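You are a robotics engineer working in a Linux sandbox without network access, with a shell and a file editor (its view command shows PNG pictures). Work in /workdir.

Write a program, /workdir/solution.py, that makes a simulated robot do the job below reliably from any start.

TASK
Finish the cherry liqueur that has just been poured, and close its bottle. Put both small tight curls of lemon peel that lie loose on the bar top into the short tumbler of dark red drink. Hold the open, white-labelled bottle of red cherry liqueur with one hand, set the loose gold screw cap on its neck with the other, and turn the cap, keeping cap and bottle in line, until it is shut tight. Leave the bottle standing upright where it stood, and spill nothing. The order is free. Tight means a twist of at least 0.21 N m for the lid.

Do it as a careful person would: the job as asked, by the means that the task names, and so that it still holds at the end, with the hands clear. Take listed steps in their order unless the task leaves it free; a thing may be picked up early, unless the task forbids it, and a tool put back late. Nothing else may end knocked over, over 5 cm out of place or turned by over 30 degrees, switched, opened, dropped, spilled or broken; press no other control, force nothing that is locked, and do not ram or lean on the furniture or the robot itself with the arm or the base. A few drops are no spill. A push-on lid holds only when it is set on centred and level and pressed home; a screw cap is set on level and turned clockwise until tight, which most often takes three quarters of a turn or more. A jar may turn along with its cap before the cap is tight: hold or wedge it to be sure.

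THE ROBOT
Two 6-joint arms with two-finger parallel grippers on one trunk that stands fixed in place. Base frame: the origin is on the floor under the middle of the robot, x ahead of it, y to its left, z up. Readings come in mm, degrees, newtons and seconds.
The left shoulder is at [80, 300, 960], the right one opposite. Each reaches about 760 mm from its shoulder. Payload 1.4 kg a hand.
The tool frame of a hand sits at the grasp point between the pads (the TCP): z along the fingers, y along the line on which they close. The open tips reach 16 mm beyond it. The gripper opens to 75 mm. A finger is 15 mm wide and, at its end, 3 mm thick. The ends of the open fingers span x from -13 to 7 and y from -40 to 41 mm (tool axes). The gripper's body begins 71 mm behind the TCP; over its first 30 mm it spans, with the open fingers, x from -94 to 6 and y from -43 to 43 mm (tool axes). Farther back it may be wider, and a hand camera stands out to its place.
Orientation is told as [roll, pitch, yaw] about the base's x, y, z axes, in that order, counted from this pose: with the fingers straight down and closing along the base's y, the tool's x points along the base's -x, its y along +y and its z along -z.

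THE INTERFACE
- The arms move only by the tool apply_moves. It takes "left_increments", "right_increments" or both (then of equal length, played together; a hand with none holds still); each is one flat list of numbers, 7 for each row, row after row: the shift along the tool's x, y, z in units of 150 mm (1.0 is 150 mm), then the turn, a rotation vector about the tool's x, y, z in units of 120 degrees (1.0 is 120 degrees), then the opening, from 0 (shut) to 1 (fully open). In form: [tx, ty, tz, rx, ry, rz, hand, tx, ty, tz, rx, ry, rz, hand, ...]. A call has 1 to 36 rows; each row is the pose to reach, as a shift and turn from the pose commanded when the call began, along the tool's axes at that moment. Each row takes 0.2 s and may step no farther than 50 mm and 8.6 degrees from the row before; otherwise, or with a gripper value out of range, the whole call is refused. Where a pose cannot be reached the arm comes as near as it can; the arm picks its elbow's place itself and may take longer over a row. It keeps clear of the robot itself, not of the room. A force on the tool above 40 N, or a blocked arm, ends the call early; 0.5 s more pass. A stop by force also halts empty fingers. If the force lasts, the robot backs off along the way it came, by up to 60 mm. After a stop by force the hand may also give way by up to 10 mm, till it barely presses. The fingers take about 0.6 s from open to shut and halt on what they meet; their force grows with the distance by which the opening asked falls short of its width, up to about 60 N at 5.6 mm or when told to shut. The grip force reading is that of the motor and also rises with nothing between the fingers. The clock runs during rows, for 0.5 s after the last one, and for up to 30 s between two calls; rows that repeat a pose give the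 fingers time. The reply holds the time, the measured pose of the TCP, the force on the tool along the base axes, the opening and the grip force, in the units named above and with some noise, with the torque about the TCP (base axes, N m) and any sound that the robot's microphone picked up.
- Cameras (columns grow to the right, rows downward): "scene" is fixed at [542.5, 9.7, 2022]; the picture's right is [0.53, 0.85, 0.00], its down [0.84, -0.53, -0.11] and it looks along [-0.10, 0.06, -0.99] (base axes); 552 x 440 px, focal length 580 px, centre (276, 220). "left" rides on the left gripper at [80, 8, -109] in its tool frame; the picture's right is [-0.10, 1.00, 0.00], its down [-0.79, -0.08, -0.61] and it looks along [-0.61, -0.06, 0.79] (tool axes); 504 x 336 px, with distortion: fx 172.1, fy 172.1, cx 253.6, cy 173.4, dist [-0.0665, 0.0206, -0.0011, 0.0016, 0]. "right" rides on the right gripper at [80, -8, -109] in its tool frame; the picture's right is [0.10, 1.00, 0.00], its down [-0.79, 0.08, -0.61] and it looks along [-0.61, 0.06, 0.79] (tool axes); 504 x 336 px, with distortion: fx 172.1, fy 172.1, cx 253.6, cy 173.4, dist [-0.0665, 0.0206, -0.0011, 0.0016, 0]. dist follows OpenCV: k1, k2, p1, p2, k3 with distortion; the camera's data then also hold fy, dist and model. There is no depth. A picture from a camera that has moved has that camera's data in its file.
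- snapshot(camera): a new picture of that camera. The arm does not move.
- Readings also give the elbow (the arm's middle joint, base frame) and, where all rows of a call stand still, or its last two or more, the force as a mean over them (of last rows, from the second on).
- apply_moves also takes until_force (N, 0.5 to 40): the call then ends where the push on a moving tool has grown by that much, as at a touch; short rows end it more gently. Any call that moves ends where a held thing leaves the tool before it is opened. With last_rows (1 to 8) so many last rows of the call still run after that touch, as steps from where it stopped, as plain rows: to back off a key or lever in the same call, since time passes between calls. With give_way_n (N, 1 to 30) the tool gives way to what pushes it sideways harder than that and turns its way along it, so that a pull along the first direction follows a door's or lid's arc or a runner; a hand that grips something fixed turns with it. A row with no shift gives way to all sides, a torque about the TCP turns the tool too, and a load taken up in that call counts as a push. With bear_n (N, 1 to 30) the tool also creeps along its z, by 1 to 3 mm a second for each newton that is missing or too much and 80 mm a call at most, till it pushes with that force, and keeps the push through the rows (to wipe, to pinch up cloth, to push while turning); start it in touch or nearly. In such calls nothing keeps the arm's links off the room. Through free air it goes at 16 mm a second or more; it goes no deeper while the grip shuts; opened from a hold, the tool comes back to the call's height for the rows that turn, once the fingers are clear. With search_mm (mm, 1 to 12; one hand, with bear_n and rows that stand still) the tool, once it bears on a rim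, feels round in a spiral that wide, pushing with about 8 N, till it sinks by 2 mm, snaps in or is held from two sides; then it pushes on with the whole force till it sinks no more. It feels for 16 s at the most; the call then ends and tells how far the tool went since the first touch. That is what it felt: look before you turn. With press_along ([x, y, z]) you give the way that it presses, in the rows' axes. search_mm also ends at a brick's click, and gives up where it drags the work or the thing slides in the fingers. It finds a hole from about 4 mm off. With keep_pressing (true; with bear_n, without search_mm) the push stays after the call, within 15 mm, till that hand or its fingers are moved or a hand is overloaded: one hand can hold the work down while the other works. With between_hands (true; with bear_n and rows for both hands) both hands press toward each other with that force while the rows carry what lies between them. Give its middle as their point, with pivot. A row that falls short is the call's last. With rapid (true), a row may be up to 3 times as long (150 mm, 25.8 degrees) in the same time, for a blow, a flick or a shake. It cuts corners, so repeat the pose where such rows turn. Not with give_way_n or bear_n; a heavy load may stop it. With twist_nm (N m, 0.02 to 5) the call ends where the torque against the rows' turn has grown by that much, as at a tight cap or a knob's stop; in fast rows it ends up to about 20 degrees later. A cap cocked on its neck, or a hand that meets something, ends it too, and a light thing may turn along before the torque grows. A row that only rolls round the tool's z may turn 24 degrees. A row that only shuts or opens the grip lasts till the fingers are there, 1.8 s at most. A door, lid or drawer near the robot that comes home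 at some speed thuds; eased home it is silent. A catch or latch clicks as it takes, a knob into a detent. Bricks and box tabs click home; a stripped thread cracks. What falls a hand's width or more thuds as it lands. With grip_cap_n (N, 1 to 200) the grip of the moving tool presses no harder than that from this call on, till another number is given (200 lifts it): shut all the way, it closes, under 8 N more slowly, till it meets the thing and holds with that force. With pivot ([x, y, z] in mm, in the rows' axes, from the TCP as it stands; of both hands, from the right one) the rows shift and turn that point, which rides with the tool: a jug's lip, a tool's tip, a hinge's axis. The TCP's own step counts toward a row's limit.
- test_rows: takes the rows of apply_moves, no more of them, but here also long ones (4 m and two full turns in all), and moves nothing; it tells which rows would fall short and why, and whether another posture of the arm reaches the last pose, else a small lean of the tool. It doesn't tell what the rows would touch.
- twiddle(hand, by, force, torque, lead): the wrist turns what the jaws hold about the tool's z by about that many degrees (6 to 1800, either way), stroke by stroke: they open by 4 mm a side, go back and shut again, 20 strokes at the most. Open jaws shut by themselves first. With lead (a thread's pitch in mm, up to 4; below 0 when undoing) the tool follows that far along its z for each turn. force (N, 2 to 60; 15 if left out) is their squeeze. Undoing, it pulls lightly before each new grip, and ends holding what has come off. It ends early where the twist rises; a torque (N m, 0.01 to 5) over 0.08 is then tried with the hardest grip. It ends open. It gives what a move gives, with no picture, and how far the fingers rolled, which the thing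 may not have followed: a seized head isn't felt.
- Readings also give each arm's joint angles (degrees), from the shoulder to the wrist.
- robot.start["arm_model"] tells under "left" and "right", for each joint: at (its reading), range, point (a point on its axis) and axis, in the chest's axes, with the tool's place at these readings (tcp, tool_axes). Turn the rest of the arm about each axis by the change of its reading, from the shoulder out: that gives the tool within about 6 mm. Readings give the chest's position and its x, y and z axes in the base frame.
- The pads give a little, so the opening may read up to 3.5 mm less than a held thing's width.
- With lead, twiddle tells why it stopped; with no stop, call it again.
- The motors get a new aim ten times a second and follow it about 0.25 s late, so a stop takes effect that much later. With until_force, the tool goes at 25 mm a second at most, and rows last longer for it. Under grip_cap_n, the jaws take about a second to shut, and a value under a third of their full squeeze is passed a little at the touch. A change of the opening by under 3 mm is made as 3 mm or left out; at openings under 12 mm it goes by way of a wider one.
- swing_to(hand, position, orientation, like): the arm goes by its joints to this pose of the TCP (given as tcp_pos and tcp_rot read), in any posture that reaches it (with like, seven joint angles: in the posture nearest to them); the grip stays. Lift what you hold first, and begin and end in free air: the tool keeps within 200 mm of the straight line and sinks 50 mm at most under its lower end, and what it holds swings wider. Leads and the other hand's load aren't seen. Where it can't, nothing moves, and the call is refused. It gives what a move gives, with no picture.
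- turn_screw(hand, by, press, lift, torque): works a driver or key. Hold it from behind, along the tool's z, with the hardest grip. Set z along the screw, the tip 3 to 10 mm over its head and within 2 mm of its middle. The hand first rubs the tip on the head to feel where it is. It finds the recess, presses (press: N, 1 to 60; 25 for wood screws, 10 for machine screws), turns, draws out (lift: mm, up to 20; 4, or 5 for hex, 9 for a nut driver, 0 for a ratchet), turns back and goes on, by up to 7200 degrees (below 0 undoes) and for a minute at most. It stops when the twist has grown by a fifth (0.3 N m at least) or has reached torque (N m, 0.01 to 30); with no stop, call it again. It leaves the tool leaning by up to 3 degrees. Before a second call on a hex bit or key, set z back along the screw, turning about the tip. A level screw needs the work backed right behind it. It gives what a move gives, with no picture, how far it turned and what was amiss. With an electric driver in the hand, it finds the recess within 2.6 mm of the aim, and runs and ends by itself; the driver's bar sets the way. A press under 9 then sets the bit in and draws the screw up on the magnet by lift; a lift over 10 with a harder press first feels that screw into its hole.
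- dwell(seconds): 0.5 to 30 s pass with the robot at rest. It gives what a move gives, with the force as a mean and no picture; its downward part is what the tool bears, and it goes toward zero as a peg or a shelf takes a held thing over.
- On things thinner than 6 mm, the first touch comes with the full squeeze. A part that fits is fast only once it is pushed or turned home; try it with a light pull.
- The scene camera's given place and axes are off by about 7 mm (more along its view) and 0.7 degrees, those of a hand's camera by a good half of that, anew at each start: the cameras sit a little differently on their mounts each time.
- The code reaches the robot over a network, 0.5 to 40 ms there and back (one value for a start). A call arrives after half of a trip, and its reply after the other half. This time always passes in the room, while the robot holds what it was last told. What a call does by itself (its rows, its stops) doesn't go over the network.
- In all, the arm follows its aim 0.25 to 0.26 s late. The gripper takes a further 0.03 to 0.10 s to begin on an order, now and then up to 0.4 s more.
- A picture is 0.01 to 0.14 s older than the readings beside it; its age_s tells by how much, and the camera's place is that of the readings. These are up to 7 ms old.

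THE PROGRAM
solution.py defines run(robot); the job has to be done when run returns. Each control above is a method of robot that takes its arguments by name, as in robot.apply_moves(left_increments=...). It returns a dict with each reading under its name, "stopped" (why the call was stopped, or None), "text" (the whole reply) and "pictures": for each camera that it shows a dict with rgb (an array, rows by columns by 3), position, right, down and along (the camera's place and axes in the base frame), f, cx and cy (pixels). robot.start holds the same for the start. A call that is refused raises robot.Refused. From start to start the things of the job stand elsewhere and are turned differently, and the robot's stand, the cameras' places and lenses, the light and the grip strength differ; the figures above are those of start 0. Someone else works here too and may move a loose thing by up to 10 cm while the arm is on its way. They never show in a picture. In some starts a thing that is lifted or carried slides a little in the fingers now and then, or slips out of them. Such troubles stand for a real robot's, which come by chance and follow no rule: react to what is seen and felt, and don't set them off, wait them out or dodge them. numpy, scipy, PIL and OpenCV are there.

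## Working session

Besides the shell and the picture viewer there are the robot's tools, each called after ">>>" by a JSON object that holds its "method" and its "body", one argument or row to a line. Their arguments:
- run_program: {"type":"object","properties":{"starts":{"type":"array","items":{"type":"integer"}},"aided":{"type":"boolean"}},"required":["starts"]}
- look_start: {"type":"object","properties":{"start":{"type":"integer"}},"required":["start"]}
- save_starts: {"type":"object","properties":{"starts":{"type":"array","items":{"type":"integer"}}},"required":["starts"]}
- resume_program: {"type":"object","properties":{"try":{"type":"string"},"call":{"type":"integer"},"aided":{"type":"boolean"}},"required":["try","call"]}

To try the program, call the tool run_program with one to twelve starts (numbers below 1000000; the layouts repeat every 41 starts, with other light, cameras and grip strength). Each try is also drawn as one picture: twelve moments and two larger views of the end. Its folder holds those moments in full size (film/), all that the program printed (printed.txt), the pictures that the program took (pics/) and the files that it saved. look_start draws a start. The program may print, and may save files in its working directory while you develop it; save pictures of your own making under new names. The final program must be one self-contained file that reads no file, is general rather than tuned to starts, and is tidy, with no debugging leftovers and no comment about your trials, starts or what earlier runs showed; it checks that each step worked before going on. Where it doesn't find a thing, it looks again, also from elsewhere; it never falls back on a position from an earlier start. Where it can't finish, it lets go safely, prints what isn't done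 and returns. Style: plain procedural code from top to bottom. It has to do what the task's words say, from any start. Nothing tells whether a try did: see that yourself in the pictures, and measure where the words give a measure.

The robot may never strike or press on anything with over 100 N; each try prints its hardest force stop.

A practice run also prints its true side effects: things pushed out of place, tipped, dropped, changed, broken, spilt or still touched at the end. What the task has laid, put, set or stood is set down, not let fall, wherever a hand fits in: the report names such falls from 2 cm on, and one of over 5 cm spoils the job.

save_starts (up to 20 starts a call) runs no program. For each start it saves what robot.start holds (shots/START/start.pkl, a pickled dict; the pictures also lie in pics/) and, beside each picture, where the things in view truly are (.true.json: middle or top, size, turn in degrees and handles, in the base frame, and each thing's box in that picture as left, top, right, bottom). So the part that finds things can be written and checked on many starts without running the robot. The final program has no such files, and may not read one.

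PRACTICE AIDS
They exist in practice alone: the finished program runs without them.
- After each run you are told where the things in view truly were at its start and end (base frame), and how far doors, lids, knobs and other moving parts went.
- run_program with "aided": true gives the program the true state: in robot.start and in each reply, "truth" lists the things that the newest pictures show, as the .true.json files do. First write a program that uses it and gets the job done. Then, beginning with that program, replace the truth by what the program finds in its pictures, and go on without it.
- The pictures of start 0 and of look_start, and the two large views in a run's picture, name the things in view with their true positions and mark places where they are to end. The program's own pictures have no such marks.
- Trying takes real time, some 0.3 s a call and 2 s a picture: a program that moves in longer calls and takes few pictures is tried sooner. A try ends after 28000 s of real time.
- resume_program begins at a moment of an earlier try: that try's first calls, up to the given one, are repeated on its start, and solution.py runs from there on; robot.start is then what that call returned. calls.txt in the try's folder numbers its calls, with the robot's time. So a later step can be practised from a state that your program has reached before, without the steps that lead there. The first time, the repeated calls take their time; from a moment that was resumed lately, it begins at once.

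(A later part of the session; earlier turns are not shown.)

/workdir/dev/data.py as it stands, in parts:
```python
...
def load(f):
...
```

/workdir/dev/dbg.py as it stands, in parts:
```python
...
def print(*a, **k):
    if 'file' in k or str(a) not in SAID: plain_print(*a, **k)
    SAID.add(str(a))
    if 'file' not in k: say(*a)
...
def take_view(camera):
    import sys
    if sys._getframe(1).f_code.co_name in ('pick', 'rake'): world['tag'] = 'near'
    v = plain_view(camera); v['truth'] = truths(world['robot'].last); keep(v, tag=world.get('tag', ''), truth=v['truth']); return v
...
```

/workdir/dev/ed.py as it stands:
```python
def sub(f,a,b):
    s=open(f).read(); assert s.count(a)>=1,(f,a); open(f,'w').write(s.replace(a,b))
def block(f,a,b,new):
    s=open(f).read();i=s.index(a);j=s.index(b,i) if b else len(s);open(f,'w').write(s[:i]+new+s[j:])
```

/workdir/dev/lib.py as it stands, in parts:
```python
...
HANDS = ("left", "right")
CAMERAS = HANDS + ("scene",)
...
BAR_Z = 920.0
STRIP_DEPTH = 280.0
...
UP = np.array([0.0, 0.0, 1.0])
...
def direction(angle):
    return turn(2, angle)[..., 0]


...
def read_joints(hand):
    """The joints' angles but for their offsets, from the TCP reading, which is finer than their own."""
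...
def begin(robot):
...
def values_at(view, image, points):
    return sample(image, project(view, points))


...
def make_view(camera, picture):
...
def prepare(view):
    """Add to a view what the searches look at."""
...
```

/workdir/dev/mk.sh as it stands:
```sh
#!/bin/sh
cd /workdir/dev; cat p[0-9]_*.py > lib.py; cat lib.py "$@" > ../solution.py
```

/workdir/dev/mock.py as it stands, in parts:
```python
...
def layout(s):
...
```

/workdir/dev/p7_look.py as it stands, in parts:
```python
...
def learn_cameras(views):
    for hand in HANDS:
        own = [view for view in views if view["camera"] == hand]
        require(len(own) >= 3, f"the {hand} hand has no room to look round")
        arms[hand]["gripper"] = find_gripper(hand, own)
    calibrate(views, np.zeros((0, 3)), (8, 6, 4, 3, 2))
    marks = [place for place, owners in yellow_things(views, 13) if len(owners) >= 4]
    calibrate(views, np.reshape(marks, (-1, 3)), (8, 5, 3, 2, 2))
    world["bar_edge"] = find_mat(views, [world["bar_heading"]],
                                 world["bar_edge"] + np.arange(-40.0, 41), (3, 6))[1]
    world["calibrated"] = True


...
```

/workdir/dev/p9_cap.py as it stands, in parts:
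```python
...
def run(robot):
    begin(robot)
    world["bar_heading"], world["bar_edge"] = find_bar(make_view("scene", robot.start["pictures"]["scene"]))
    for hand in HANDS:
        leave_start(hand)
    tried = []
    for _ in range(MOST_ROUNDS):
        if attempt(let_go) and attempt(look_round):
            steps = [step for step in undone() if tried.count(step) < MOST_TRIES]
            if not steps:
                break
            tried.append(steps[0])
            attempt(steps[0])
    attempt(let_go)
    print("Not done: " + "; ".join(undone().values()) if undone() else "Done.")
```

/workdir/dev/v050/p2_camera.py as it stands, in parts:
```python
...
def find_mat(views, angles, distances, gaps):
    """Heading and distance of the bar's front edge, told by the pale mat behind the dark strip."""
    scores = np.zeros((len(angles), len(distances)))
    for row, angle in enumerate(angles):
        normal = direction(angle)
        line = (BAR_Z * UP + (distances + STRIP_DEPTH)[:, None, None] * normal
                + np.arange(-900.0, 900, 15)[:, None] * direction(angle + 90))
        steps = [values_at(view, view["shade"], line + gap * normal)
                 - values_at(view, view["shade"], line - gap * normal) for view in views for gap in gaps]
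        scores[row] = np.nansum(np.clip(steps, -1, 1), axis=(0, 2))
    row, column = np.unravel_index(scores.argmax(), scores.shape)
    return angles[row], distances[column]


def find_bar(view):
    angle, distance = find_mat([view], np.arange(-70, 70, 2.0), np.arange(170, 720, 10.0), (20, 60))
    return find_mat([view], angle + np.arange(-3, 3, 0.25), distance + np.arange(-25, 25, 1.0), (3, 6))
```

```bash
cd /workdir/dev; cat > t62.py <<'E'
from logs import *
import json,os
from multiprocessing import Pool
from mock import layout
D={}
for f in glob.glob('../runs/*/pics/000_scene.json')+glob.glob('../shots/*/pics/000_scene.json'):
    r=f.split('/')[2]; k=int(r.split('start')[-1])
    if 'runs' in f and int(r[:3]) in (38,39,41,42,45,46,47,49,51,52,53,54,55,56,57,58,59): continue
    D[k]=os.path.dirname(f)
st=pickle.load(open('../shots/0/start.pkl','rb'))
class R: start=st
def views(k):
    begin(R); V=[]
    for c in CAMERAS:
        d=json.load(open(f'{D[k]}/000_{c}.json')); d['rgb']=cv2.imread(f'{D[k]}/000_{c}.png')[...,::-1]
        v=make_view(c,d); v['arms']={h:read_joints(h) for h in HANDS}; v['openings']={h:75 for h in HANDS}; prepare(v); V.append(v)
    return V
A,Dd=np.arange(-70,70,2.0),np.arange(170,720,10.0)
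def scores(v,im,gaps,depth=STRIP_DEPTH):
    S=np.zeros((len(A),len(Dd)))
    for row,a in enumerate(A):
        n=direction(a); line=BAR_Z*UP+(Dd+depth)[:,None,None]*n+np.arange(-900.,900,15)[:,None]*direction(a+90)
        S[row]=np.nansum(np.clip([values_at(v,im,line+g*n)-values_at(v,im,line-g*n) for g in gaps],-1,1),axis=(0,2))
    return S
def one(k):
    V=views(k); h,e,_=layout(k%41)
    return k,h,e,dict(plain=scores(V[2],V[2]['shade'],(20,60)),mask=scores(V[2],-V[2]['darkness'],(20,60)),hands=sum(scores(v,-v['darkness'],(20,60)) for v in V[:2]),
        front=sum(scores(v,-v['darkness'],(10,25),0) for v in V[:2]))
if __name__=='__main__':
    with Pool(4) as p: out=p.map(one,sorted(D))
    pickle.dump(out,open('bar.pkl','wb'))
E
nproc; time OMP_NUM_THREADS=1 python3 t62.py; cat > t63.py <<'E'
import pickle,numpy as np
np.set_printoptions(suppress=True,precision=2,linewidth=200)
out=pickle.load(open('bar.pkl','rb')); A,Dd=np.arange(-70,70,2.0),np.arange(170,720,10.0)
for name,f in dict(plain=lambda S:S['plain'],mask=lambda S:S['mask'],hands=lambda S:S['hands'],front=lambda S:S['front'],both=lambda S:S['mask']+0.5*S['hands']).items():
    R=[]
    for k,h,e,S in out:
        s=f(S); near=(np.abs(A-h)<7)[:,None]&(np.abs(Dd-e)<50); far=(np.abs(A-h)>14)[:,None]|(np.abs(Dd-e)>100)
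        i,j=np.unravel_index(s.argmax(),s.shape); R.append((round(s[far].max()/s[near].max(),2),k,A[i]-h,Dd[j]-e,round(s.max())))
    R.sort(reverse=True); print(name,[tuple(map(float,r)) for r in R[:6]]); R=np.array(R); print('   err pct',np.percentile(R[:,2],[0,5,50,95,100]),np.percentile(R[:,3],[0,5,50,95,100]))
E
python3 t63.py
```

```text
2
plain [(1.05, 321.0, 20.0, -180.0, 137.0), (0.89, 64.0, -2.0, 10.0, 105.0), (0.81, 23.0, 0.0, 0.0, 107.0), (0.8, 140.0, 0.0, 0.0, 106.0), (0.75, 1001.0, 0.0, -10.0, 109.0), (0.74, 121.0, 0.0, 20.0, 105.0)]
   err pct [-4. -2.  0.  2. 20.] [-180.    -30.    -10.     18.47   30.  ]
mask [(0.59, 319.0, 2.0, -10.0, 59.0), (0.59, 144.0, -2.0, -10.0, 70.0), (0.58, 32.0, -4.0, -10.0, 63.0), (0.57, 312.0, 1.0, 18.470000000000027, 112.0), (0.57, 24.0, 0.0, 10.0, 72.0), (0.56, 106.0, 0.0, -10.0, 72.0)]
   err pct [-4. -2.  0.  2.  6.] [-40. -30. -10.  20.  30.]
hands [(81.05, 118.0, 4.0, -200.0, 11.0), (54.78, 189.0, 3.0, -281.53, 24.0), (50.41, 1009.0, 3.0, -291.53, 24.0), (43.42, 25.0, 3.0, -281.53, 27.0), (43.04, 66.0, 3.0, -281.53, 29.0), (42.61, 107.0, 5.0, -301.53, 22.0)]
   err pct [-30.  -21.5   0.   24.   34. ] [-320.   -297.88 -230.     25.    170.  ]
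front [(1.6, 118.0, -26.0, -230.0, 17.0), (1.23, 312.0, 19.0, -151.52999999999997, 29.0), (1.2, 127.0, 8.0, 200.0, 42.0), (1.19, 111.0, 40.0, -40.0, 52.0), (1.18, 125.0, -14.0, -120.0, 15.0), (1.16, 310.0, -24.0, 140.0, 10.0)]
   err pct [-52.   -15.5    0.     6.75  40.  ] [-230.   -60.     0.    57.5  200. ]
both [(0.67, 32.0, 4.0, 10.0, 65.0), (0.63, 319.0, 2.0, -10.0, 61.0), (0.62, 1001.0, 0.0, 20.0, 104.0), (0.6, 140.0, 0.0, 0.0, 102.0), (0.57, 312.0, 1.0, 18.470000000000027, 112.0), (0.57, 106.0, 0.0, -10.0, 74.0)]
   err pct [-4. -2.  0.  2.  6.] [-40. -30. -10.  20.  40.]
real	1m11.785s
user	2m18.345s
sys	0m0.907s
```

```bash
cd /workdir/dev; cat > x.py <<'E'
from ed import *
sub('p2_camera.py','''        steps = [values_at(view, view["shade"], line + gap * normal)
                 - values_at(view, view["shade"], line - gap * normal) for view in views for gap in gaps]''','''        steps = [values_at(view, view["darkness"], line - gap * normal)
                 - values_at(view, view["darkness"], line + gap * normal) for view in views for gap in gaps]''')
sub('p9_cap.py','''find_bar(make_view("scene", robot.start["pictures"]["scene"]))''','''find_bar(take_view("scene"))''')
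E
python3 x.py; sh mk.sh dbg.py; cat > t64.py <<'E'
from t62 import *
def one(k):
    V=views(k); h,e,_=layout(k%41); a,d=find_bar(V[2])
    # error of the edge's depth at both hands
    n=direction(h); P=e*n+np.array([-300,300])[:,None]*direction(h+90)+ (0 if h==0 else 0)
    return k,a-h,*(d-P@direction(a))
if __name__=='__main__':
    with Pool(2) as p: R=np.array(p.map(one,sorted(D)))
    print(R[np.argsort(-np.abs(R[:,2:]).max(1))][:12]); print(R.std(0)); print(json.load(open(D[321]+'/000_scene.json')))
E
OMP_NUM_THREADS=1 python3 t64.py
```

```text
[[ 315.   -1.   28.   36.]
 [  12.    1.   31.   23.]
 [ 189.    0.   28.   28.]
 [1008.   -0.  -25.  -23.]
 [1018.    0.  -25.  -25.]
 [ 321.   -1.   14.   24.]
 [ 120.    0.  -17.  -23.]
 [  58.    0.   22.   16.]
 [ 300.   -0.  -22.  -16.]
 [   3.   -0.  -21.  -19.]
 [1003.   -0.   17.   19.]
 [ 132.   -0.  -19.  -17.]]
[320.   0.  11.  11.]
{'position': [202.3, -837.8, 1330.7], 'right': [0.9367, -0.3502, 0.0], 'down': [-0.0998, -0.267, -0.9585], 'along': [0.3357, 0.8978, -0.2851], 'f': 418.5, 'cx': 276.0, 'cy': 220.0, 'age_s': 0.118}
```

```bash
cd /workdir/dev; sed -i 's/np.arange(-40.0, 41), (3, 6))/np.arange(-60.0, 61), (3, 6))/' p7_look.py; grep -n "60.0, 61), (3" p7_look.py; sh mk.sh dbg.py; python3 lint.py
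```

```text
49:                                 world["bar_edge"] + np.arange(-60.0, 61), (3, 6))[1]
unused function run
undefined set()
long [] lines 1725
```

>>> {"method": "run_program", "body": {
  "starts": [321,325,326,327,328,329,330,331,332,333,334,335]
}}

```text
start 321: the program ran to its end; ended at 667 s after 338 calls; force stops 0; side effects: none; picture: runs/063_start321/film.png
truly, at the start (base frame, mm): lemon twist middle [438.0, -310.0, 928.0], turned 52.0 degrees; tumbler middle [572.0, -269.0, 966.0], turned -83.0 degrees; liqueur bottle middle [648.0, -126.0, 1046.0], turned -93.0 degrees; left bar drawer middle [553.0, 190.0, 771.0], slid to 0.0 (shut 0.0, open 320.0); lid middle [500.0, -50.0, 931.0], turned 90.0 degrees; middle bar drawer middle [553.0, -500.0, 771.0], slid to 0.0 (shut 0.0, open 320.0); honey jar middle [745.0, 359.0, 968.0], turned -90.0 degrees
truly, at the end (base frame, mm): tumbler middle [572.0, -269.0, 966.0], turned -83.0 degrees; liqueur bottle middle [645.0, -125.0, 1046.0], turned -101.0 degrees
truly, parts that move: left bar drawer slides from 0 (shut) to 320 (open) mm: 0 at the start, 0 to 0 on the way, 0 at the end; middle bar drawer slides from 0 (shut) to 320 (open) mm: 0 at the start, 0 to 0 on the way, 0 at the end; empty swing-top bottle stopper turns from 0 (shut) to 180 (open) degrees: 0 at the start, 0 to 0 on the way, 0 at the end; empty swing-top bottle lever turns from 0 (shut) to 135 (open) degrees: -0 at the start, -0 to -0 on the way, -0 at the end; empty swing-top bottle bail turns from 0 (shut) to 170 (open) degrees: -0 at the start, -0 to -0 on the way, -0 at the end; lemon juice bottle stopper turns from 0 (shut) to 180 (open) degrees: -157.3 at the start, -157.3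 to -157.3 on the way, -157.3 at the end; honey syrup bottle lever turns from 0 (shut) to 135 (open) degrees: 25 at the start, 25 to 25 on the way, 25 at the end; lemon juice bottle bail turns from 0 (shut) to 170 (open) degrees: 168.1 at the start, 168.1 to 168.1 on the way, 168.1 at the end
Done.

start 325: the program ran to its end; ended at 510 s after 256 calls; force stops 0; side effects: none; picture: runs/063_start325/film.png
truly, at the start (base frame, mm): lemon twist middle [688.0, -224.0, 928.0], turned 133.0 degrees; tumbler middle [662.0, -12.0, 966.0], turned -109.0 degrees; lemon twist middle [516.0, 18.0, 928.0], turned 0.0 degrees; liqueur bottle middle [585.0, 137.0, 1046.0], turned -178.0 degrees; lid middle [600.0, 250.0, 931.0], turned 90.0 degrees; middle bar drawer middle [653.0, -200.0, 771.0], slid to 0.0 (shut 0.0, open 320.0); left bar drawer middle [653.0, 490.0, 771.0], slid to 0.0 (shut 0.0, open 320.0)
truly, at the end (base frame, mm): tumbler middle [662.0, -12.0, 966.0], turned -109.0 degrees; liqueur bottle middle [585.0, 137.0, 1046.0], turned -178.0 degrees; lid middle [585.0, 137.0, 1165.0], turned 168.0 degrees
truly, parts that move: middle bar drawer slides from 0 (shut) to 320 (open) mm: 0 at the start, 0 to 0 on the way, 0 at the end; left bar drawer slides from 0 (shut) to 320 (open) mm: 0 at the start, 0 to 0 on the way, 0 at the end; lemon juice bottle stopper turns from 0 (shut) to 180 (open) degrees: -157.3 at the start, -157.3 to -157.3 on the way, -157.3 at the end; honey syrup bottle lever turns from 0 (shut) to 135 (open) degrees: 25 at the start, 25 to 25 on the way, 25 at the end; lemon juice bottle bail turns from 0 (shut) to 170 (open) degrees: 168.1 at the start, 168.1 to 168.1 on the way, 168.1 at the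 end; lemon juice bottle lever turns from 0 (shut) to 135 (open) degrees: 24.3 at the start, 24.3 to 24.3 on the way, 24.3 at the end; honey syrup bottle stopper turns from 0 (shut) to 180 (open) degrees: -63.8 at the start, -63.8 to -63.8 on the way, -63.8 at the end; honey syrup bottle bail turns from 0 (shut) to 170 (open) degrees: 160.2 at the start, 160.2 to 160.2 on the way, 160.2 at the end
Done.

start 326: the program ran to its end; ended at 795 s after 412 calls; force stops 0; side effects: twist on the floor; picture: runs/063_start326/film.png
truly, at the start (base frame, mm): lemon twist middle [442.0, -139.0, 928.0], turned -141.0 degrees; tumbler middle [675.0, -130.0, 966.0], turned 67.0 degrees; lemon twist middle [431.0, -42.0, 928.0], turned 115.0 degrees; liqueur bottle middle [518.0, -34.0, 1046.0], turned -131.0 degrees; lid middle [500.0, 150.0, 931.0], turned 90.0 degrees; middle bar drawer middle [553.0, -300.0, 771.0], slid to 0.0 (shut 0.0, open 320.0); left bar drawer middle [553.0, 390.0, 771.0], slid to 0.0 (shut 0.0, open 320.0)
truly, at the end (base frame, mm): tumbler middle [675.0, -130.0, 966.0], turned 67.0 degrees; liqueur bottle middle [520.0, -34.0, 1046.0], turned -135.0 degrees; left bar drawer middle [553.0, 390.0, 771.0], slid to 0.0 (shut 0.0, open 320.0); middle bar drawer middle [553.0, -300.0, 771.0], slid to 0.0 (shut 0.0, open 320.0)
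truly, parts that move: middle bar drawer slides from 0 (shut) to 320 (open) mm: 0 at the start, 0 to 0 on the way, 0 at the end; left bar drawer slides from 0 (shut) to 320 (open) mm: 0 at the start, 0 to 0 on the way, 0 at the end; lemon juice bottle stopper turns from 0 (shut) to 180 (open) degrees: -157.3 at the start, -157.3 to -157.3 on the way, -157.3 at the end; lemon juice bottle bail turns from 0 (shut) to 170 (open) degrees: 168.1 at the start, 168.1 to 168.1 on the way, 168.1 at the end; honey syrup bottle lever turns from 0 (shut) to 135 (open) degrees: 25 at the start, 25 to 25 on the way, 25 at the end; honey syrup bottle bail turns from 0 (shut) to 170 (open) degrees: 160.2 at the start, 160.2 to 160.2 on the way, 160.2 at the end; lemon juice bottle lever turns from 0 (shut) to 135 (open) degrees: 24.3 at the start, 24.3 to 24.3 on the way, 24.3 at the end; empty swing-top bottle lever turns from 0 (shut) to 135 (open) degrees: -0 at the start, -0 to -0 on the way, -0 at the end
Trouble: the right hand did not get through
Trouble: the fingers missed the curl 1
Trouble: a curl is not in sight
Not done: the curls are not both in the drink

start 327: the program ran to its end; ended at 533 s after 273 calls; force stops 0; side effects: none; picture: runs/063_start327/film.png
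truly, at the start (base frame, mm): lemon twist middle [594.0, -211.0, 928.0], turned 140.0 degrees; tumbler middle [637.0, -29.0, 966.0], turned -2.0 degrees; lemon twist middle [564.0, -60.0, 928.0], turned 47.0 degrees; liqueur bottle middle [600.0, 186.0, 1046.0], turned -84.0 degrees; lid middle [650.0, 300.0, 931.0], turned 90.0 degrees; middle bar drawer middle [703.0, -150.0, 771.0], slid to 0.0 (shut 0.0, open 320.0); left bar drawer middle [703.0, 540.0, 771.0], slid to 0.0 (shut 0.0, open 320.0)
truly, at the end (base frame, mm): tumbler middle [637.0, -29.0, 966.0], turned -1.0 degrees; liqueur bottle middle [596.0, 187.0, 1046.0], turned -93.0 degrees; lid middle [596.0, 187.0, 1165.0], turned 159.0 degrees
truly, parts that move: middle bar drawer slides from 0 (shut) to 320 (open) mm: 0 at the start, 0 to 0 on the way, 0 at the end; left bar drawer slides from 0 (shut) to 320 (open) mm: 0 at the start, 0 to 0 on the way, 0 at the end; lemon juice bottle lever turns from 0 (shut) to 135 (open) degrees: 24.3 at the start, 24.3 to 24.3 on the way, 24.3 at the end; lemon juice bottle bail turns from 0 (shut) to 170 (open) degrees: 168.1 at the start, 168.1 to 168.1 on the way, 168.1 at the end; lemon juice bottle stopper turns from 0 (shut) to 180 (open) degrees: -157.3 at the start, -157.3 to -157.3 on the way, -157.3 at the end; honey syrup bottle lever turns from 0 (shut) to 135 (open) degrees: 25 at the start, 25 to 25 on the way, 25 at the end; honey syrup bottle stopper turns from 0 (shut) to 180 (open) degrees: -63.8 at the start, -63.8 to -63.8 on the way, -63.8 at the end; empty swing-top bottle lever turns from 0 (shut) to 135 (open) degrees: -0 at the start, -0 to -0 on the way, -0 at the end
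Done.

start 328: the program ran to its end; ended at 516 s after 266 calls; force stops 0; side effects: none; picture: runs/063_start328/film.png
truly, at the start (base frame, mm): lemon twist middle [514.0, -29.0, 928.0], turned -52.0 degrees; tumbler middle [639.0, -68.0, 966.0], turned 12.0 degrees; lemon twist middle [450.0, 137.0, 928.0], turned -115.0 degrees; liqueur bottle middle [554.0, 59.0, 1046.0], turned 72.0 degrees; lid middle [500.0, 250.0, 931.0], turned 90.0 degrees; middle bar drawer middle [553.0, -200.0, 771.0], slid to 0.0 (shut 0.0, open 320.0); left bar drawer middle [553.0, 490.0, 771.0], slid to 0.0 (shut 0.0, open 320.0); lemon juice bottle middle [720.0, -406.0, 1014.0], turned 100.0 degrees
truly, at the end (base frame, mm): tumbler middle [639.0, -68.0, 966.0], turned 12.0 degrees; liqueur bottle middle [555.0, 61.0, 1046.0], turned 67.0 degrees; left bar drawer middle [553.0, 490.0, 771.0], slid to 0.0 (shut 0.0, open 320.0)
truly, parts that move: middle bar drawer slides from 0 (shut) to 320 (open) mm: 0 at the start, 0 to 0 on the way, 0 at the end; left bar drawer slides from 0 (shut) to 320 (open) mm: 0 at the start, 0 to 0 on the way, 0 at the end; lemon juice bottle lever turns from 0 (shut) to 135 (open) degrees: 24.3 at the start, 24.3 to 24.3 on the way, 24.3 at the end; lemon juice bottle stopper turns from 0 (shut) to 180 (open) degrees: -157.3 at the start, -157.3 to -157.3 on the way, -157.3 at the end; empty swing-top bottle lever turns from 0 (shut) to 135 (open) degrees: -0 at the start, -0 to -0 on the way, -0 at the end; empty swing-top bottle stopper turns from 0 (shut) to 180 (open) degrees: 0 at the start, 0 to 0 on the way, 0 at the end; lemon juice bottle bail turns from 0 (shut) to 170 (open) degrees: 168.1 at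 the start, 168.1 to 168.1 on the way, 168.1 at the end; honey syrup bottle lever turns from 0 (shut) to 135 (open) degrees: 25 at the start, 25 to 25 on the way, 25 at the end
Done.

start 329: the program ran to its end; ended at 660 s after 339 calls; force stops 0; side effects: none; picture: runs/063_start329/film.png
truly, at the start (base frame, mm): lemon twist middle [571.0, -168.0, 928.0], turned -95.0 degrees; tumbler middle [740.0, -7.0, 966.0], turned 16.0 degrees; lemon twist middle [541.0, -76.0, 928.0], turned -40.0 degrees; liqueur bottle middle [668.0, 123.0, 1046.0], turned -35.0 degrees; lid middle [600.0, 300.0, 931.0], turned 90.0 degrees; middle bar drawer middle [653.0, -150.0, 771.0], slid to 0.0 (shut 0.0, open 320.0); left bar drawer middle [653.0, 540.0, 771.0], slid to 0.0 (shut 0.0, open 320.0); lemon juice bottle middle [820.0, -356.0, 1014.0], turned 100.0 degrees
truly, at the end (base frame, mm): tumbler middle [740.0, -7.0, 966.0], turned 16.0 degrees; liqueur bottle middle [666.0, 121.0, 1046.0], turned -36.0 degrees; lid middle [666.0, 121.0, 1165.0], turned 157.0 degrees
truly, parts that move: middle bar drawer slides from 0 (shut) to 320 (open) mm: 0 at the start, 0 to 0 on the way, 0 at the end; left bar drawer slides from 0 (shut) to 320 (open) mm: 0 at the start, 0 to 0 on the way, 0 at the end; lemon juice bottle stopper turns from 0 (shut) to 180 (open) degrees: -157.3 at the start, -157.3 to -157.3 on the way, -157.3 at the end; lemon juice bottle bail turns from 0 (shut) to 170 (open) degrees: 168.1 at the start, 168.1 to 168.1 on the way, 168.1 at the end; lemon juice bottle lever turns from 0 (shut) to 135 (open) degrees: 24.3 at the start, 24.3 to 24.3 on the way, 24.3 at the end; honey syrup bottle lever turns from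 0 (shut) to 135 (open) degrees: 25 at the start, 25 to 25 on the way, 25 at the end; honey syrup bottle bail turns from 0 (shut) to 170 (open) degrees: 160.2 at the start, 160.2 to 160.2 on the way, 160.2 at the end; honey syrup bottle stopper turns from 0 (shut) to 180 (open) degrees: -63.8 at the start, -63.8 to -63.8 on the way, -63.8 at the end
Done.

start 330: the program ran to its end; ended at 509 s after 258 calls; force stops 0; side effects: none; picture: runs/063_start330/film.png
truly, at the start (base frame, mm): lemon twist middle [595.0, -90.0, 928.0], turned 52.0 degrees; tumbler middle [676.0, 70.0, 966.0], turned -16.0 degrees; lemon twist middle [534.0, -1.0, 928.0], turned 50.0 degrees; liqueur bottle middle [519.0, 116.0, 1046.0], turned -9.0 degrees; lid middle [600.0, 300.0, 931.0], turned 90.0 degrees; middle bar drawer middle [653.0, -150.0, 771.0], slid to 0.0 (shut 0.0, open 320.0); left bar drawer middle [653.0, 540.0, 771.0], slid to 0.0 (shut 0.0, open 320.0); lemon juice bottle middle [820.0, -356.0, 1014.0], turned 100.0 degrees
truly, at the end (base frame, mm): lemon twist middle [663.0, 87.0, 940.0], turned 60.0 degrees; tumbler middle [676.0, 70.0, 966.0], turned -15.0 degrees; liqueur bottle middle [517.0, 117.0, 1046.0], turned -16.0 degrees; lid middle [517.0, 117.0, 1165.0], turned 152.0 degrees
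truly, parts that move: middle bar drawer slides from 0 (shut) to 320 (open) mm: 0 at the start, 0 to 0 on the way, 0 at the end; left bar drawer slides from 0 (shut) to 320 (open) mm: 0 at the start, 0 to 0 on the way, 0 at the end; empty swing-top bottle lever turns from 0 (shut) to 135 (open) degrees: -0 at the start, -0 to -0 on the way, -0 at the end; lemon juice bottle stopper turns from 0 (shut) to 180 (open) degrees: -157.3 at the start, -157.3 to -157.3 on the way, -157.3 at the end; lemon juice bottle bail turns from 0 (shut) to 170 (open) degrees: 168.1 at the start, 168.1 to 168.1 on the way, 168.1 at the end; empty swing-top bottle stopper turns from 0 (shut) to 180 (open) degrees: 0 at the start, 0 to 0 on the way, 0 at the end; empty swing-top bottle bail turns from 0 (shut) to 170 (open) degrees: -0 at the start, -0 to -0 on the way, -0 at the end; lemon juice bottle lever turns from 0 (shut) to 135 (open) degrees: 24.3 at the start, 24.3 to 24.3 on the way, 24.3 at the end
Done.

start 331: the program ran to its end; ended at 786 s after 396 calls; force stops 0; side effects: none; picture: runs/063_start331/film.png
truly, at the start (base frame, mm): lemon twist middle [613.0, -75.0, 928.0], turned -78.0 degrees; tumbler middle [757.0, -111.0, 966.0], turned -93.0 degrees; lemon twist middle [624.0, 25.0, 928.0], turned 52.0 degrees; liqueur bottle middle [747.0, 94.0, 1046.0], turned 125.0 degrees; lid middle [650.0, 200.0, 931.0], turned 90.0 degrees; middle bar drawer middle [703.0, -250.0, 771.0], slid to 0.0 (shut 0.0, open 320.0); left bar drawer middle [703.0, 440.0, 771.0], slid to 0.0 (shut 0.0, open 320.0)
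truly, at the end (base frame, mm): tumbler middle [757.0, -111.0, 966.0], turned -93.0 degrees; lemon twist middle [734.0, -112.0, 944.0], turned 132.0 degrees; liqueur bottle middle [740.0, 93.0, 1046.0], turned 122.0 degrees; left bar drawer middle [703.0, 440.0, 771.0], slid to 0.0 (shut 0.0, open 320.0); middle bar drawer middle [703.0, -250.0, 771.0], slid to 0.0 (shut 0.0, open 320.0)
truly, parts that move: middle bar drawer slides from 0 (shut) to 320 (open) mm: 0 at the start, 0 to 0 on the way, 0 at the end; left bar drawer slides from 0 (shut) to 320 (open) mm: 0 at the start, 0 to 0 on the way, 0 at the end; lemon juice bottle stopper turns from 0 (shut) to 180 (open) degrees: -157.3 at the start, -157.3 to -157.3 on the way, -157.3 at the end; honey syrup bottle lever turns from 0 (shut) to 135 (open) degrees: 25 at the start, 25 to 25 on the way, 25 at the end; lemon juice bottle bail turns from 0 (shut) to 170 (open) degrees: 168.1 at the start, 168.1 to 168.1 on the way, 168.1 at the end; lemon juice bottle lever turns from 0 (shut) to 135 (open) degrees: 24.3 at the start, 24.3 to 24.3 on the way, 24.3 at the end; honey syrup bottle bail turns from 0 (shut) to 170 (open) degrees: 160.2 at the start, 160.2 to 160.2 on the way, 160.2 at the end; empty swing-top bottle lever turns from 0 (shut) to 135 (open) degrees: -0 at the start, -0 to -0 on the way, -0 at the end
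Trouble: the right hand did not get through
Done.

start 332: the program ran to its end; ended at 488 s after 244 calls; force stops 0; side effects: none; picture: runs/063_start332/film.png
truly, at the start (base frame, mm): lemon twist middle [593.0, -254.0, 928.0], turned -56.0 degrees; tumbler middle [428.0, -237.0, 966.0], turned 171.0 degrees; lemon twist middle [525.0, -149.0, 928.0], turned -46.0 degrees; liqueur bottle middle [427.0, -37.0, 1046.0], turned 87.0 degrees; lid middle [500.0, 150.0, 931.0], turned 90.0 degrees; left bar drawer middle [553.0, 390.0, 771.0], slid to 0.0 (shut 0.0, open 320.0); middle bar drawer middle [553.0, -300.0, 771.0], slid to 0.0 (shut 0.0, open 320.0)
truly, at the end (base frame, mm): tumbler middle [428.0, -237.0, 966.0], turned 171.0 degrees; liqueur bottle middle [425.0, -39.0, 1046.0], turned 80.0 degrees; lid middle [425.0, -39.0, 1165.0], turned 169.0 degrees; left bar drawer middle [553.0, 390.0, 771.0], slid to 0.0 (shut 0.0, open 320.0); middle bar drawer middle [553.0, -300.0, 771.0], slid to 0.0 (shut 0.0, open 320.0)
truly, parts that move: left bar drawer slides from 0 (shut) to 320 (open) mm: 0 at the start, 0 to 0 on the way, 0 at the end; middle bar drawer slides from 0 (shut) to 320 (open) mm: 0 at the start, 0 to 0 on the way, 0 at the end; empty swing-top bottle lever turns from 0 (shut) to 135 (open) degrees: -0 at the start, -0 to -0 on the way, -0 at the end; lemon juice bottle stopper turns from 0 (shut) to 180 (open) degrees: -157.3 at the start, -157.3 to -157.3 on the way, -157.3 at the end; lemon juice bottle bail turns from 0 (shut) to 170 (open) degrees: 168.1 at the start, 168.1 to 168.1 on the way, 168.1 at the end; lemon juice bottle lever turns from 0 (shut) to 135 (open) degrees: 24.3 at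 the start, 24.3 to 24.3 on the way, 24.3 at the end; honey syrup bottle stopper turns from 0 (shut) to 180 (open) degrees: -63.8 at the start, -63.8 to -63.8 on the way, -63.8 at the end; honey syrup bottle lever turns from 0 (shut) to 135 (open) degrees: 25 at the start, 25 to 25 on the way, 25 at the end
Done.

start 333: the program ran to its end; ended at 807 s after 393 calls; force stops 0; side effects: none; picture: runs/063_start333/film.png
truly, at the start (base frame, mm): lemon twist middle [493.0, -255.0, 928.0], turned -5.0 degrees; tumbler middle [493.0, -92.0, 966.0], turned -132.0 degrees; lemon twist middle [546.0, 1.0, 928.0], turned -39.0 degrees; liqueur bottle middle [668.0, 7.0, 1046.0], turned 86.0 degrees; lid middle [500.0, 250.0, 931.0], turned 90.0 degrees; middle bar drawer middle [553.0, -200.0, 771.0], slid to 0.0 (shut 0.0, open 320.0); left bar drawer middle [553.0, 490.0, 771.0], slid to 0.0 (shut 0.0, open 320.0); lemon juice bottle middle [720.0, -406.0, 1014.0], turned 100.0 degrees; lemon juice bottle stopper middle [721.0, -370.0, 1029.0], turned to -157.3 degrees (shut 0.0, open 180.0)
truly, at the end (base frame, mm): lemon twist middle [494.0, -82.0, 940.0], turned 32.0 degrees; tumbler middle [493.0, -92.0, 966.0], turned -132.0 degrees; liqueur bottle middle [657.0, 10.0, 1046.0], turned 74.0 degrees; left bar drawer middle [553.0, 490.0, 771.0], slid to 0.0 (shut 0.0, open 320.0)
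truly, parts that move: middle bar drawer slides from 0 (shut) to 320 (open) mm: 0 at the start, 0 to 0 on the way, 0 at the end; left bar drawer slides from 0 (shut) to 320 (open) mm: 0 at the start, 0 to 0 on the way, 0 at the end; lemon juice bottle stopper turns from 0 (shut) to 180 (open) degrees: -157.3 at the start, -157.3 to -157.3 on the way, -157.3 at the end; lemon juice bottle lever turns from 0 (shut) to 135 (open) degrees: 24.3 at the start, 24.3 to 24.3 on the way, 24.3 at the end; lemon juice bottle bail turns from 0 (shut) to 170 (open) degrees: 168.1 at the start, 168.1 to 168.1 on the way, 168.1 at the end; honey syrup bottle lever turns from 0 (shut) to 135 (open) degrees: 25 at the start, 25 to 25 on the way, 25 at the end; honey syrup bottle bail turns from 0 (shut) to 170 (open) degrees: 160.2 at the start, 160.2 to 160.2 on the way, 160.2 at the end; honey syrup bottle stopper turns from 0 (shut) to 180 (open) degrees: -63.8 at the start, -63.8 to -63.8 on the way, -63.8 at the end
Done.

start 334: the program ran to its end; ended at 584 s after 297 calls; force stops 0; side effects: none; picture: runs/063_start334/film.png
truly, at the start (base frame, mm): lemon twist middle [660.0, -199.0, 928.0], turned 117.0 degrees; tumbler middle [527.0, -108.0, 966.0], turned -19.0 degrees; lemon twist middle [603.0, 60.0, 928.0], turned -57.0 degrees; liqueur bottle middle [533.0, 129.0, 1046.0], turned 54.0 degrees; lid middle [600.0, 300.0, 931.0], turned 90.0 degrees; middle bar drawer middle [653.0, -150.0, 771.0], slid to 0.0 (shut 0.0, open 320.0); left bar drawer middle [653.0, 540.0, 771.0], slid to 0.0 (shut 0.0, open 320.0); lemon juice bottle middle [820.0, -356.0, 1014.0], turned 100.0 degrees; lemon juice bottle stopper middle [821.0,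 -320.0, 1029.0], turned to -157.3 degrees (shut 0.0, open 180.0)
truly, at the end (base frame, mm): tumbler middle [527.0, -108.0, 966.0], turned -19.0 degrees; liqueur bottle middle [533.0, 129.0, 1046.0], turned 56.0 degrees; lid middle [533.0, 129.0, 1165.0], turned 160.0 degrees
truly, parts that move: middle bar drawer slides from 0 (shut) to 320 (open) mm: 0 at the start, 0 to 0 on the way, 0 at the end; left bar drawer slides from 0 (shut) to 320 (open) mm: 0 at the start, 0 to 0 on the way, 0 at the end; lemon juice bottle stopper turns from 0 (shut) to 180 (open) degrees: -157.3 at the start, -157.3 to -157.3 on the way, -157.3 at the end; empty swing-top bottle lever turns from 0 (shut) to 135 (open) degrees: -0 at the start, -0 to -0 on the way, -0 at the end; lemon juice bottle lever turns from 0 (shut) to 135 (open) degrees: 24.3 at the start, 24.3 to 24.3 on the way, 24.3 at the end; lemon juice bottle bail turns from 0 (shut) to 170 (open) degrees: 168.1 at the start, 168.1 to 168.1 on the way, 168.1 at the end; honey syrup bottle stopper turns from 0 (shut) to 180 (open) degrees: -63.8 at the start, -63.8 to -63.8 on the way, -63.8 at the end; honey syrup bottle lever turns from 0 (shut) to 135 (open) degrees: 25 at the start, 25 to 25 on the way, 25 at the end
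Trouble: the fingers missed the curl 1
Done.

start 335: the program ran to its end; ended at 530 s after 280 calls; force stops 0; side effects: none; picture: runs/063_start335/film.png
truly, at the start (base frame, mm): lemon twist middle [548.0, -127.0, 928.0], turned 32.0 degrees; tumbler middle [700.0, -89.0, 966.0], turned 99.0 degrees; lemon twist middle [516.0, -28.0, 928.0], turned 48.0 degrees; liqueur bottle middle [577.0, 19.0, 1046.0], turned 158.0 degrees; lid middle [600.0, 250.0, 931.0], turned 90.0 degrees; middle bar drawer middle [653.0, -200.0, 771.0], slid to 0.0 (shut 0.0, open 320.0); left bar drawer middle [653.0, 490.0, 771.0], slid to 0.0 (shut 0.0, open 320.0); lemon juice bottle middle [820.0, -406.0, 1014.0], turned 100.0 degrees
truly, at the end (base frame, mm): tumbler middle [700.0, -89.0, 966.0], turned 99.0 degrees; lemon twist middle [685.0, -99.0, 940.0], turned -171.0 degrees; liqueur bottle middle [576.0, 18.0, 1046.0], turned 147.0 degrees; lid middle [576.0, 18.0, 1165.0], turned 154.0 degrees; left bar drawer middle [653.0, 490.0, 771.0], slid to 0.0 (shut 0.0, open 320.0)
truly, parts that move: middle bar drawer slides from 0 (shut) to 320 (open) mm: 0 at the start, 0 to 0 on the way, 0 at the end; left bar drawer slides from 0 (shut) to 320 (open) mm: 0 at the start, 0 to 0 on the way, 0 at the end; empty swing-top bottle lever turns from 0 (shut) to 135 (open) degrees: -0 at the start, -0 to -0 on the way, -0 at the end; empty swing-top bottle stopper turns from 0 (shut) to 180 (open) degrees: 0 at the start, 0 to 0 on the way, 0 at the end; empty swing-top bottle bail turns from 0 (shut) to 170 (open) degrees: -0 at the start, -0 to -0 on the way, -0 at the end; lemon juice bottle stopper turns from 0 (shut) to 180 (open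) degrees: -157.3 at the start, -157.3 to -157.3 on the way, -157.3 at the end; lemon juice bottle lever turns from 0 (shut) to 135 (open) degrees: 24.3 at the start, 24.3 to 24.3 on the way, 24.3 at the end; lemon juice bottle bail turns from 0 (shut) to 170 (open) degrees: 168.1 at the start, 168.1 to 168.1 on the way, 168.1 at the end
Done.
```

```bash
cd /workdir/dev; grep -h -E "seek" ../runs/063_*/detail.txt | awk '{printf "%s:%s ",$4,$5}'; echo; for s in 326 331 334; do echo == $s; grep -v -E "turn|survey$|near$|confirm|evidence| cap (l|r)|bottle (l|r)|hover|seat|seek" ../runs/063_start$s/detail.txt | cut -c1-215 | head -22; done
```

```text
True:7 True:9 True:8 True:5 True:10 True:5 True:9 True:7 True:8 True:7 True:7 True:8 
== 326
[36 58]   found {'bottle': [519.0, -35.0, 920.0], 'tumbler': [676.0, -128.0, 920.0], 'cap': [503.0, 151.0, 920.0], 'curl 1': [432.0, -42.0, 920.0], 'curl 2': [443.0, -140.0, 920.0]} capped False
[40 68]   locate curl 2 right err [ 440.9 -137.   920. ] old [ 442.9 -140.4  920. ]
[45 83]     settle right q [ 22.  19.  94.  43.  85. -11.] [0.9 0.1 2.2] [0.8 0.3 2.3] [0.8 0.2 2. ]
[46 86]   grasp curl 2 right w 15.2 F 6.7 tcp [ 439.5 -138.3  936.5]
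[56 106]     settle right q [15. 39. 65. 11. 90. -0.] [-0.9  0.6 -3.1] [-0.3 -0.5 -1.9] [-0.1 -0.4  0.1]
[63 120]   locate curl 1 right err [433. -41. 920.] old [432.2 -42.3 920. ]
[68 135]     settle right q [ 42.  23.  93.  36. 119.  42.] [ 0.9 -0.1  3.3] [0.8 0.1 3.2] [1.3 0.4 3. ]
[69 137]   grasp curl 1 right w 23.1 F 4.0 tcp [430.1 -39.8 936.7]
[71 142]   STOP right stopped in row 10 (right hand): the held thing left the tool; the comm F [0.4, -0.9, 0.5] q [17.6 23.3 63.9 41.5 92.8 19.7]
[71 142] Trouble: the right hand did not get through
[104 199]   found {'bottle': [522.0, -34.0, 920.0], 'tumbler': [675.0, -131.0, 920.0], 'cap': [505.0, 150.0, 920.0], 'curl 1': [489.0, -67.0, 920.0]} capped False
[108 210]   locate curl 1 right err [485.3 -65.5 920. ] old [489.  -67.4 920. ]
[113 225]     settle right q [ 26.  17. 108.   6.  79. -10.] [ 0.6 -0.1  1.9] [ 1.  -0.   1.9] [0.9 1.2 1.8]
[114 228]   grasp curl 1 right w 0.0 F 0.1 tcp [481.8 -68.  934.8]
[114 228] Trouble: the fingers missed the curl 1
[147 284]   found {'bottle': [521.0, -33.0, 920.0], 'tumbler': [675.0, -128.0, 920.0], 'cap': [503.0, 151.0, 920.0]} capped False
[147 284] Trouble: a curl is not in sight
[178 338]   found {'bottle': [521.0, -32.0, 920.0], 'tumbler': [675.0, -130.0, 920.0], 'cap': [503.0, 151.0, 920.0]} capped False
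[178 338] Trouble: a curl is not in sight
[209 393]   found {'bottle': [520.0, -32.0, 920.0], 'tumbler': [674.0, -130.0, 920.0], 'cap': [502.0, 150.0, 920.0]} capped False
[209 393] Trouble: a curl is not in sight
[240 449]   found {'bottle': [520.0, -32.0, 920.0], 'tumbler': [675.0, -130.0, 920.0], 'cap': [502.0, 150.0, 920.0]} capped False
== 331
[36 56]   found {'bottle': [749.0, 93.0, 920.0], 'tumbler': [755.0, -114.0, 920.0], 'cap': [652.0, 199.0, 920.0], 'curl 1': [612.0, -75.0, 920.0], 'curl 2': [624.0, 23.0, 920.0]} capped False
[40 67]   locate curl 1 right err [611.9 -75.  920. ] old [612.1 -75.5 920. ]
[45 82]     settle right q [ 29.  47.  60.  32. 121.  31.] [-0.4  0.5  1.9] [ 1.7 -1.7  0.4] [-0.4 -0.   2.2]
[46 84]   grasp curl 1 right w 22.6 F 3.5 tcp [607.1 -73.2 936.2]
[48 88]   STOP right stopped in row 4 (right hand): the held thing left the tool; the comma F [0.8, 0.2, 0.8] q [ 31.5  50.6  35.8  39.5 130.3  26.7]
[48 88] Trouble: the right hand did not get through
[80 142]   found {'bottle': [750.0, 92.0, 920.0], 'tumbler': [753.0, -111.0, 920.0], 'cap': [653.0, 199.0, 920.0], 'curl 1': [623.0, -41.0, 920.0], 'curl 2': [624.0, 23.0, 920.0]} capped False
[84 154]   locate curl 1 right err [622.6 -41.8 920. ] old [622.9 -41.5 920. ]
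[87 162]     settle right q [ 34.  50.  59.  23. 133.  32.] [-0.3  0.2 -0. ]
[88 164]   grasp curl 1 right w 22.4 F 7.1 tcp [617.7 -39.9 932.5]
[96 178]     settle right q [15. 56. 43.  7. 90.  0.] [-0.7 -0.3 -0.9]
[103 192]   locate curl 2 right err [625.3  26.9 920. ] old [624.4  23.4 920. ]
[106 200]     settle right q [30. 56. 46. 29. 90.  0.] [-0.3  0.7  1.2]
[107 203]   grasp curl 2 right w 15.4 F 5.4 tcp [619.4  25.2 933.9]
[117 223]     settle right q [15. 56. 43.  7. 90.  0.] [-0.5  0.9 -7.2] [-0.5 -0.4 -1.7] [-0.3  0.3  1.6]
[151 283]   found {'bottle': [746.0, 92.0, 920.0], 'tumbler': [753.0, -112.0, 920.0], 'cap': [652.0, 200.0, 920.0]} capped False
[162 308]     settle left q [ 17.  53.  54. -27.  90.  -0.] [-1.  -0.9  1.2] [ 0.   1.5 -3. ] [-0.6  2.5  2. ]
[198 378]   found {'bottle': [586.0, 109.0, 920.0], 'tumbler': [755.0, -113.0, 920.0], 'cap': [653.0, 199.0, 920.0]} capped False
[206 398]     settle left q [ 9. 49. 55. 32. 85. -5.] [-0.8  1.5  0.7] [0.8 0.4 0.3]
[211 410]     settle left q [ 8. 30. 86. 19. 90. -0.] [0.1 0.4 0.2]
[224 437]     settle right q [ 26.  49.  62. -37.  39.  13.] [-1.9  0.3 -0.2] [0.3 0.3 2. ] [ 0.1  0.1 -2.3]
[233 459]     settle left q [  8.  26. 124. -50.  90.   0.] [-0.9  1.5 -0.5] [-1.2  0.1 -1.2] [-0.7 -0.1 -0.5]
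== 334
[36 56]   found {'bottle': [534.0, 129.0, 920.0], 'tumbler': [523.0, -110.0, 920.0], 'cap': [604.0, 301.0, 920.0], 'curl 1': [605.0, 61.0, 920.0], 'curl 2': [658.0, -199.0, 920.0]} capped False
[40 66]   locate curl 2 right err [ 657.2 -198.5  920. ] old [ 657.9 -199.   920. ]
[43 74]     settle right q [10. 47. 58. 30. 95.  5.] [0.4 0.3 0.4]
[44 76]   grasp curl 2 right w 22.6 F 7.8 tcp [ 653.  -198.6  933.7]
[53 93]     settle right q [22. 29. 66. 51. 90.  0.] [-0.5  0.4 -3.5] [ 0.2 -0.7  0.8]
[60 107]   locate curl 1 right err [607.1  63.3 920. ] old [604.9  61.  920. ]
[65 121]     settle right q [ 36.  62.  32.  37. 106.  14.] [ 1.5 -0.9  6.3] [0.5 0.8 3.7] [2.1 0.5 1.7]
[66 125]   grasp curl 1 right w 0.0 F 17.7 tcp [604.   62.1 934.7]
[66 125] Trouble: the fingers missed the curl 1
[99 180]   found {'bottle': [537.0, 129.0, 920.0], 'tumbler': [524.0, -110.0, 920.0], 'cap': [602.0, 301.0, 920.0], 'curl 1': [585.0, 45.0, 920.0]} capped False
[103 192]   locate curl 1 right err [584.   46.5 920. ] old [585.   44.8 920. ]
[108 207]     settle right q [ 36.  50.  55.  27. 106.  14.] [1.9 0.4 2.3] [-0.1 -0.3  2.4] [0.9 0.3 2.4]
[109 208]   grasp curl 1 right w 33.2 F 8.9 tcp [579.8  45.8 935.1]
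[117 222]     settle right q [22. 19. 81. 35. 90. -0.] [-0.2  0.1 -1.2]
[151 280]   found {'bottle': [534.0, 129.0, 920.0], 'tumbler': [523.0, -109.0, 920.0], 'cap': [603.0, 302.0, 920.0]} capped False
[160 303]     settle left q [ 1. 41. 63. 41. 90.  0.] [-1.4 -0.5 -2.1] [-1.2  0.6 -0.8] [ 1.1 -0.5  0.2]
[167 321]     settle left q [ 0. 25. 89. 31. 90.  0.] [0.6 0.  1.5] [ 0.4 -0.1  1.7] [0.3 0.2 1.7]
[179 346]     settle right q [ 31.  37.  82. -42.  51.   8.] [ 0.6  0.4 -2.6] [ 0.2  0.1 -0.6]
[188 368]     settle left q [  0.  17. 139. -56.  90.   0.] [-0.9 -1.2 -1.6] [-0.4 -0.1 -1.8] [-0.2  0.6 -0.2]
[194 385]     settle left q [20.  4. 86.  9. 90. -0.] [-0.7 -0.8 -1.6] [ 0.1  0.6 -0.7]
[198 395]     settle left q [20.  6. 84.  9. 90.  0.] [-1.1  0.3 -2.6] [ 0.4 -0.9 -1.4] [-0.7 -0.5  1.1]
[207 421]     settle left q [22.  3. 95.  3. 97.  1.] [-1.6 -1.5 -2.2] [0.1 0.6 0.1]
```

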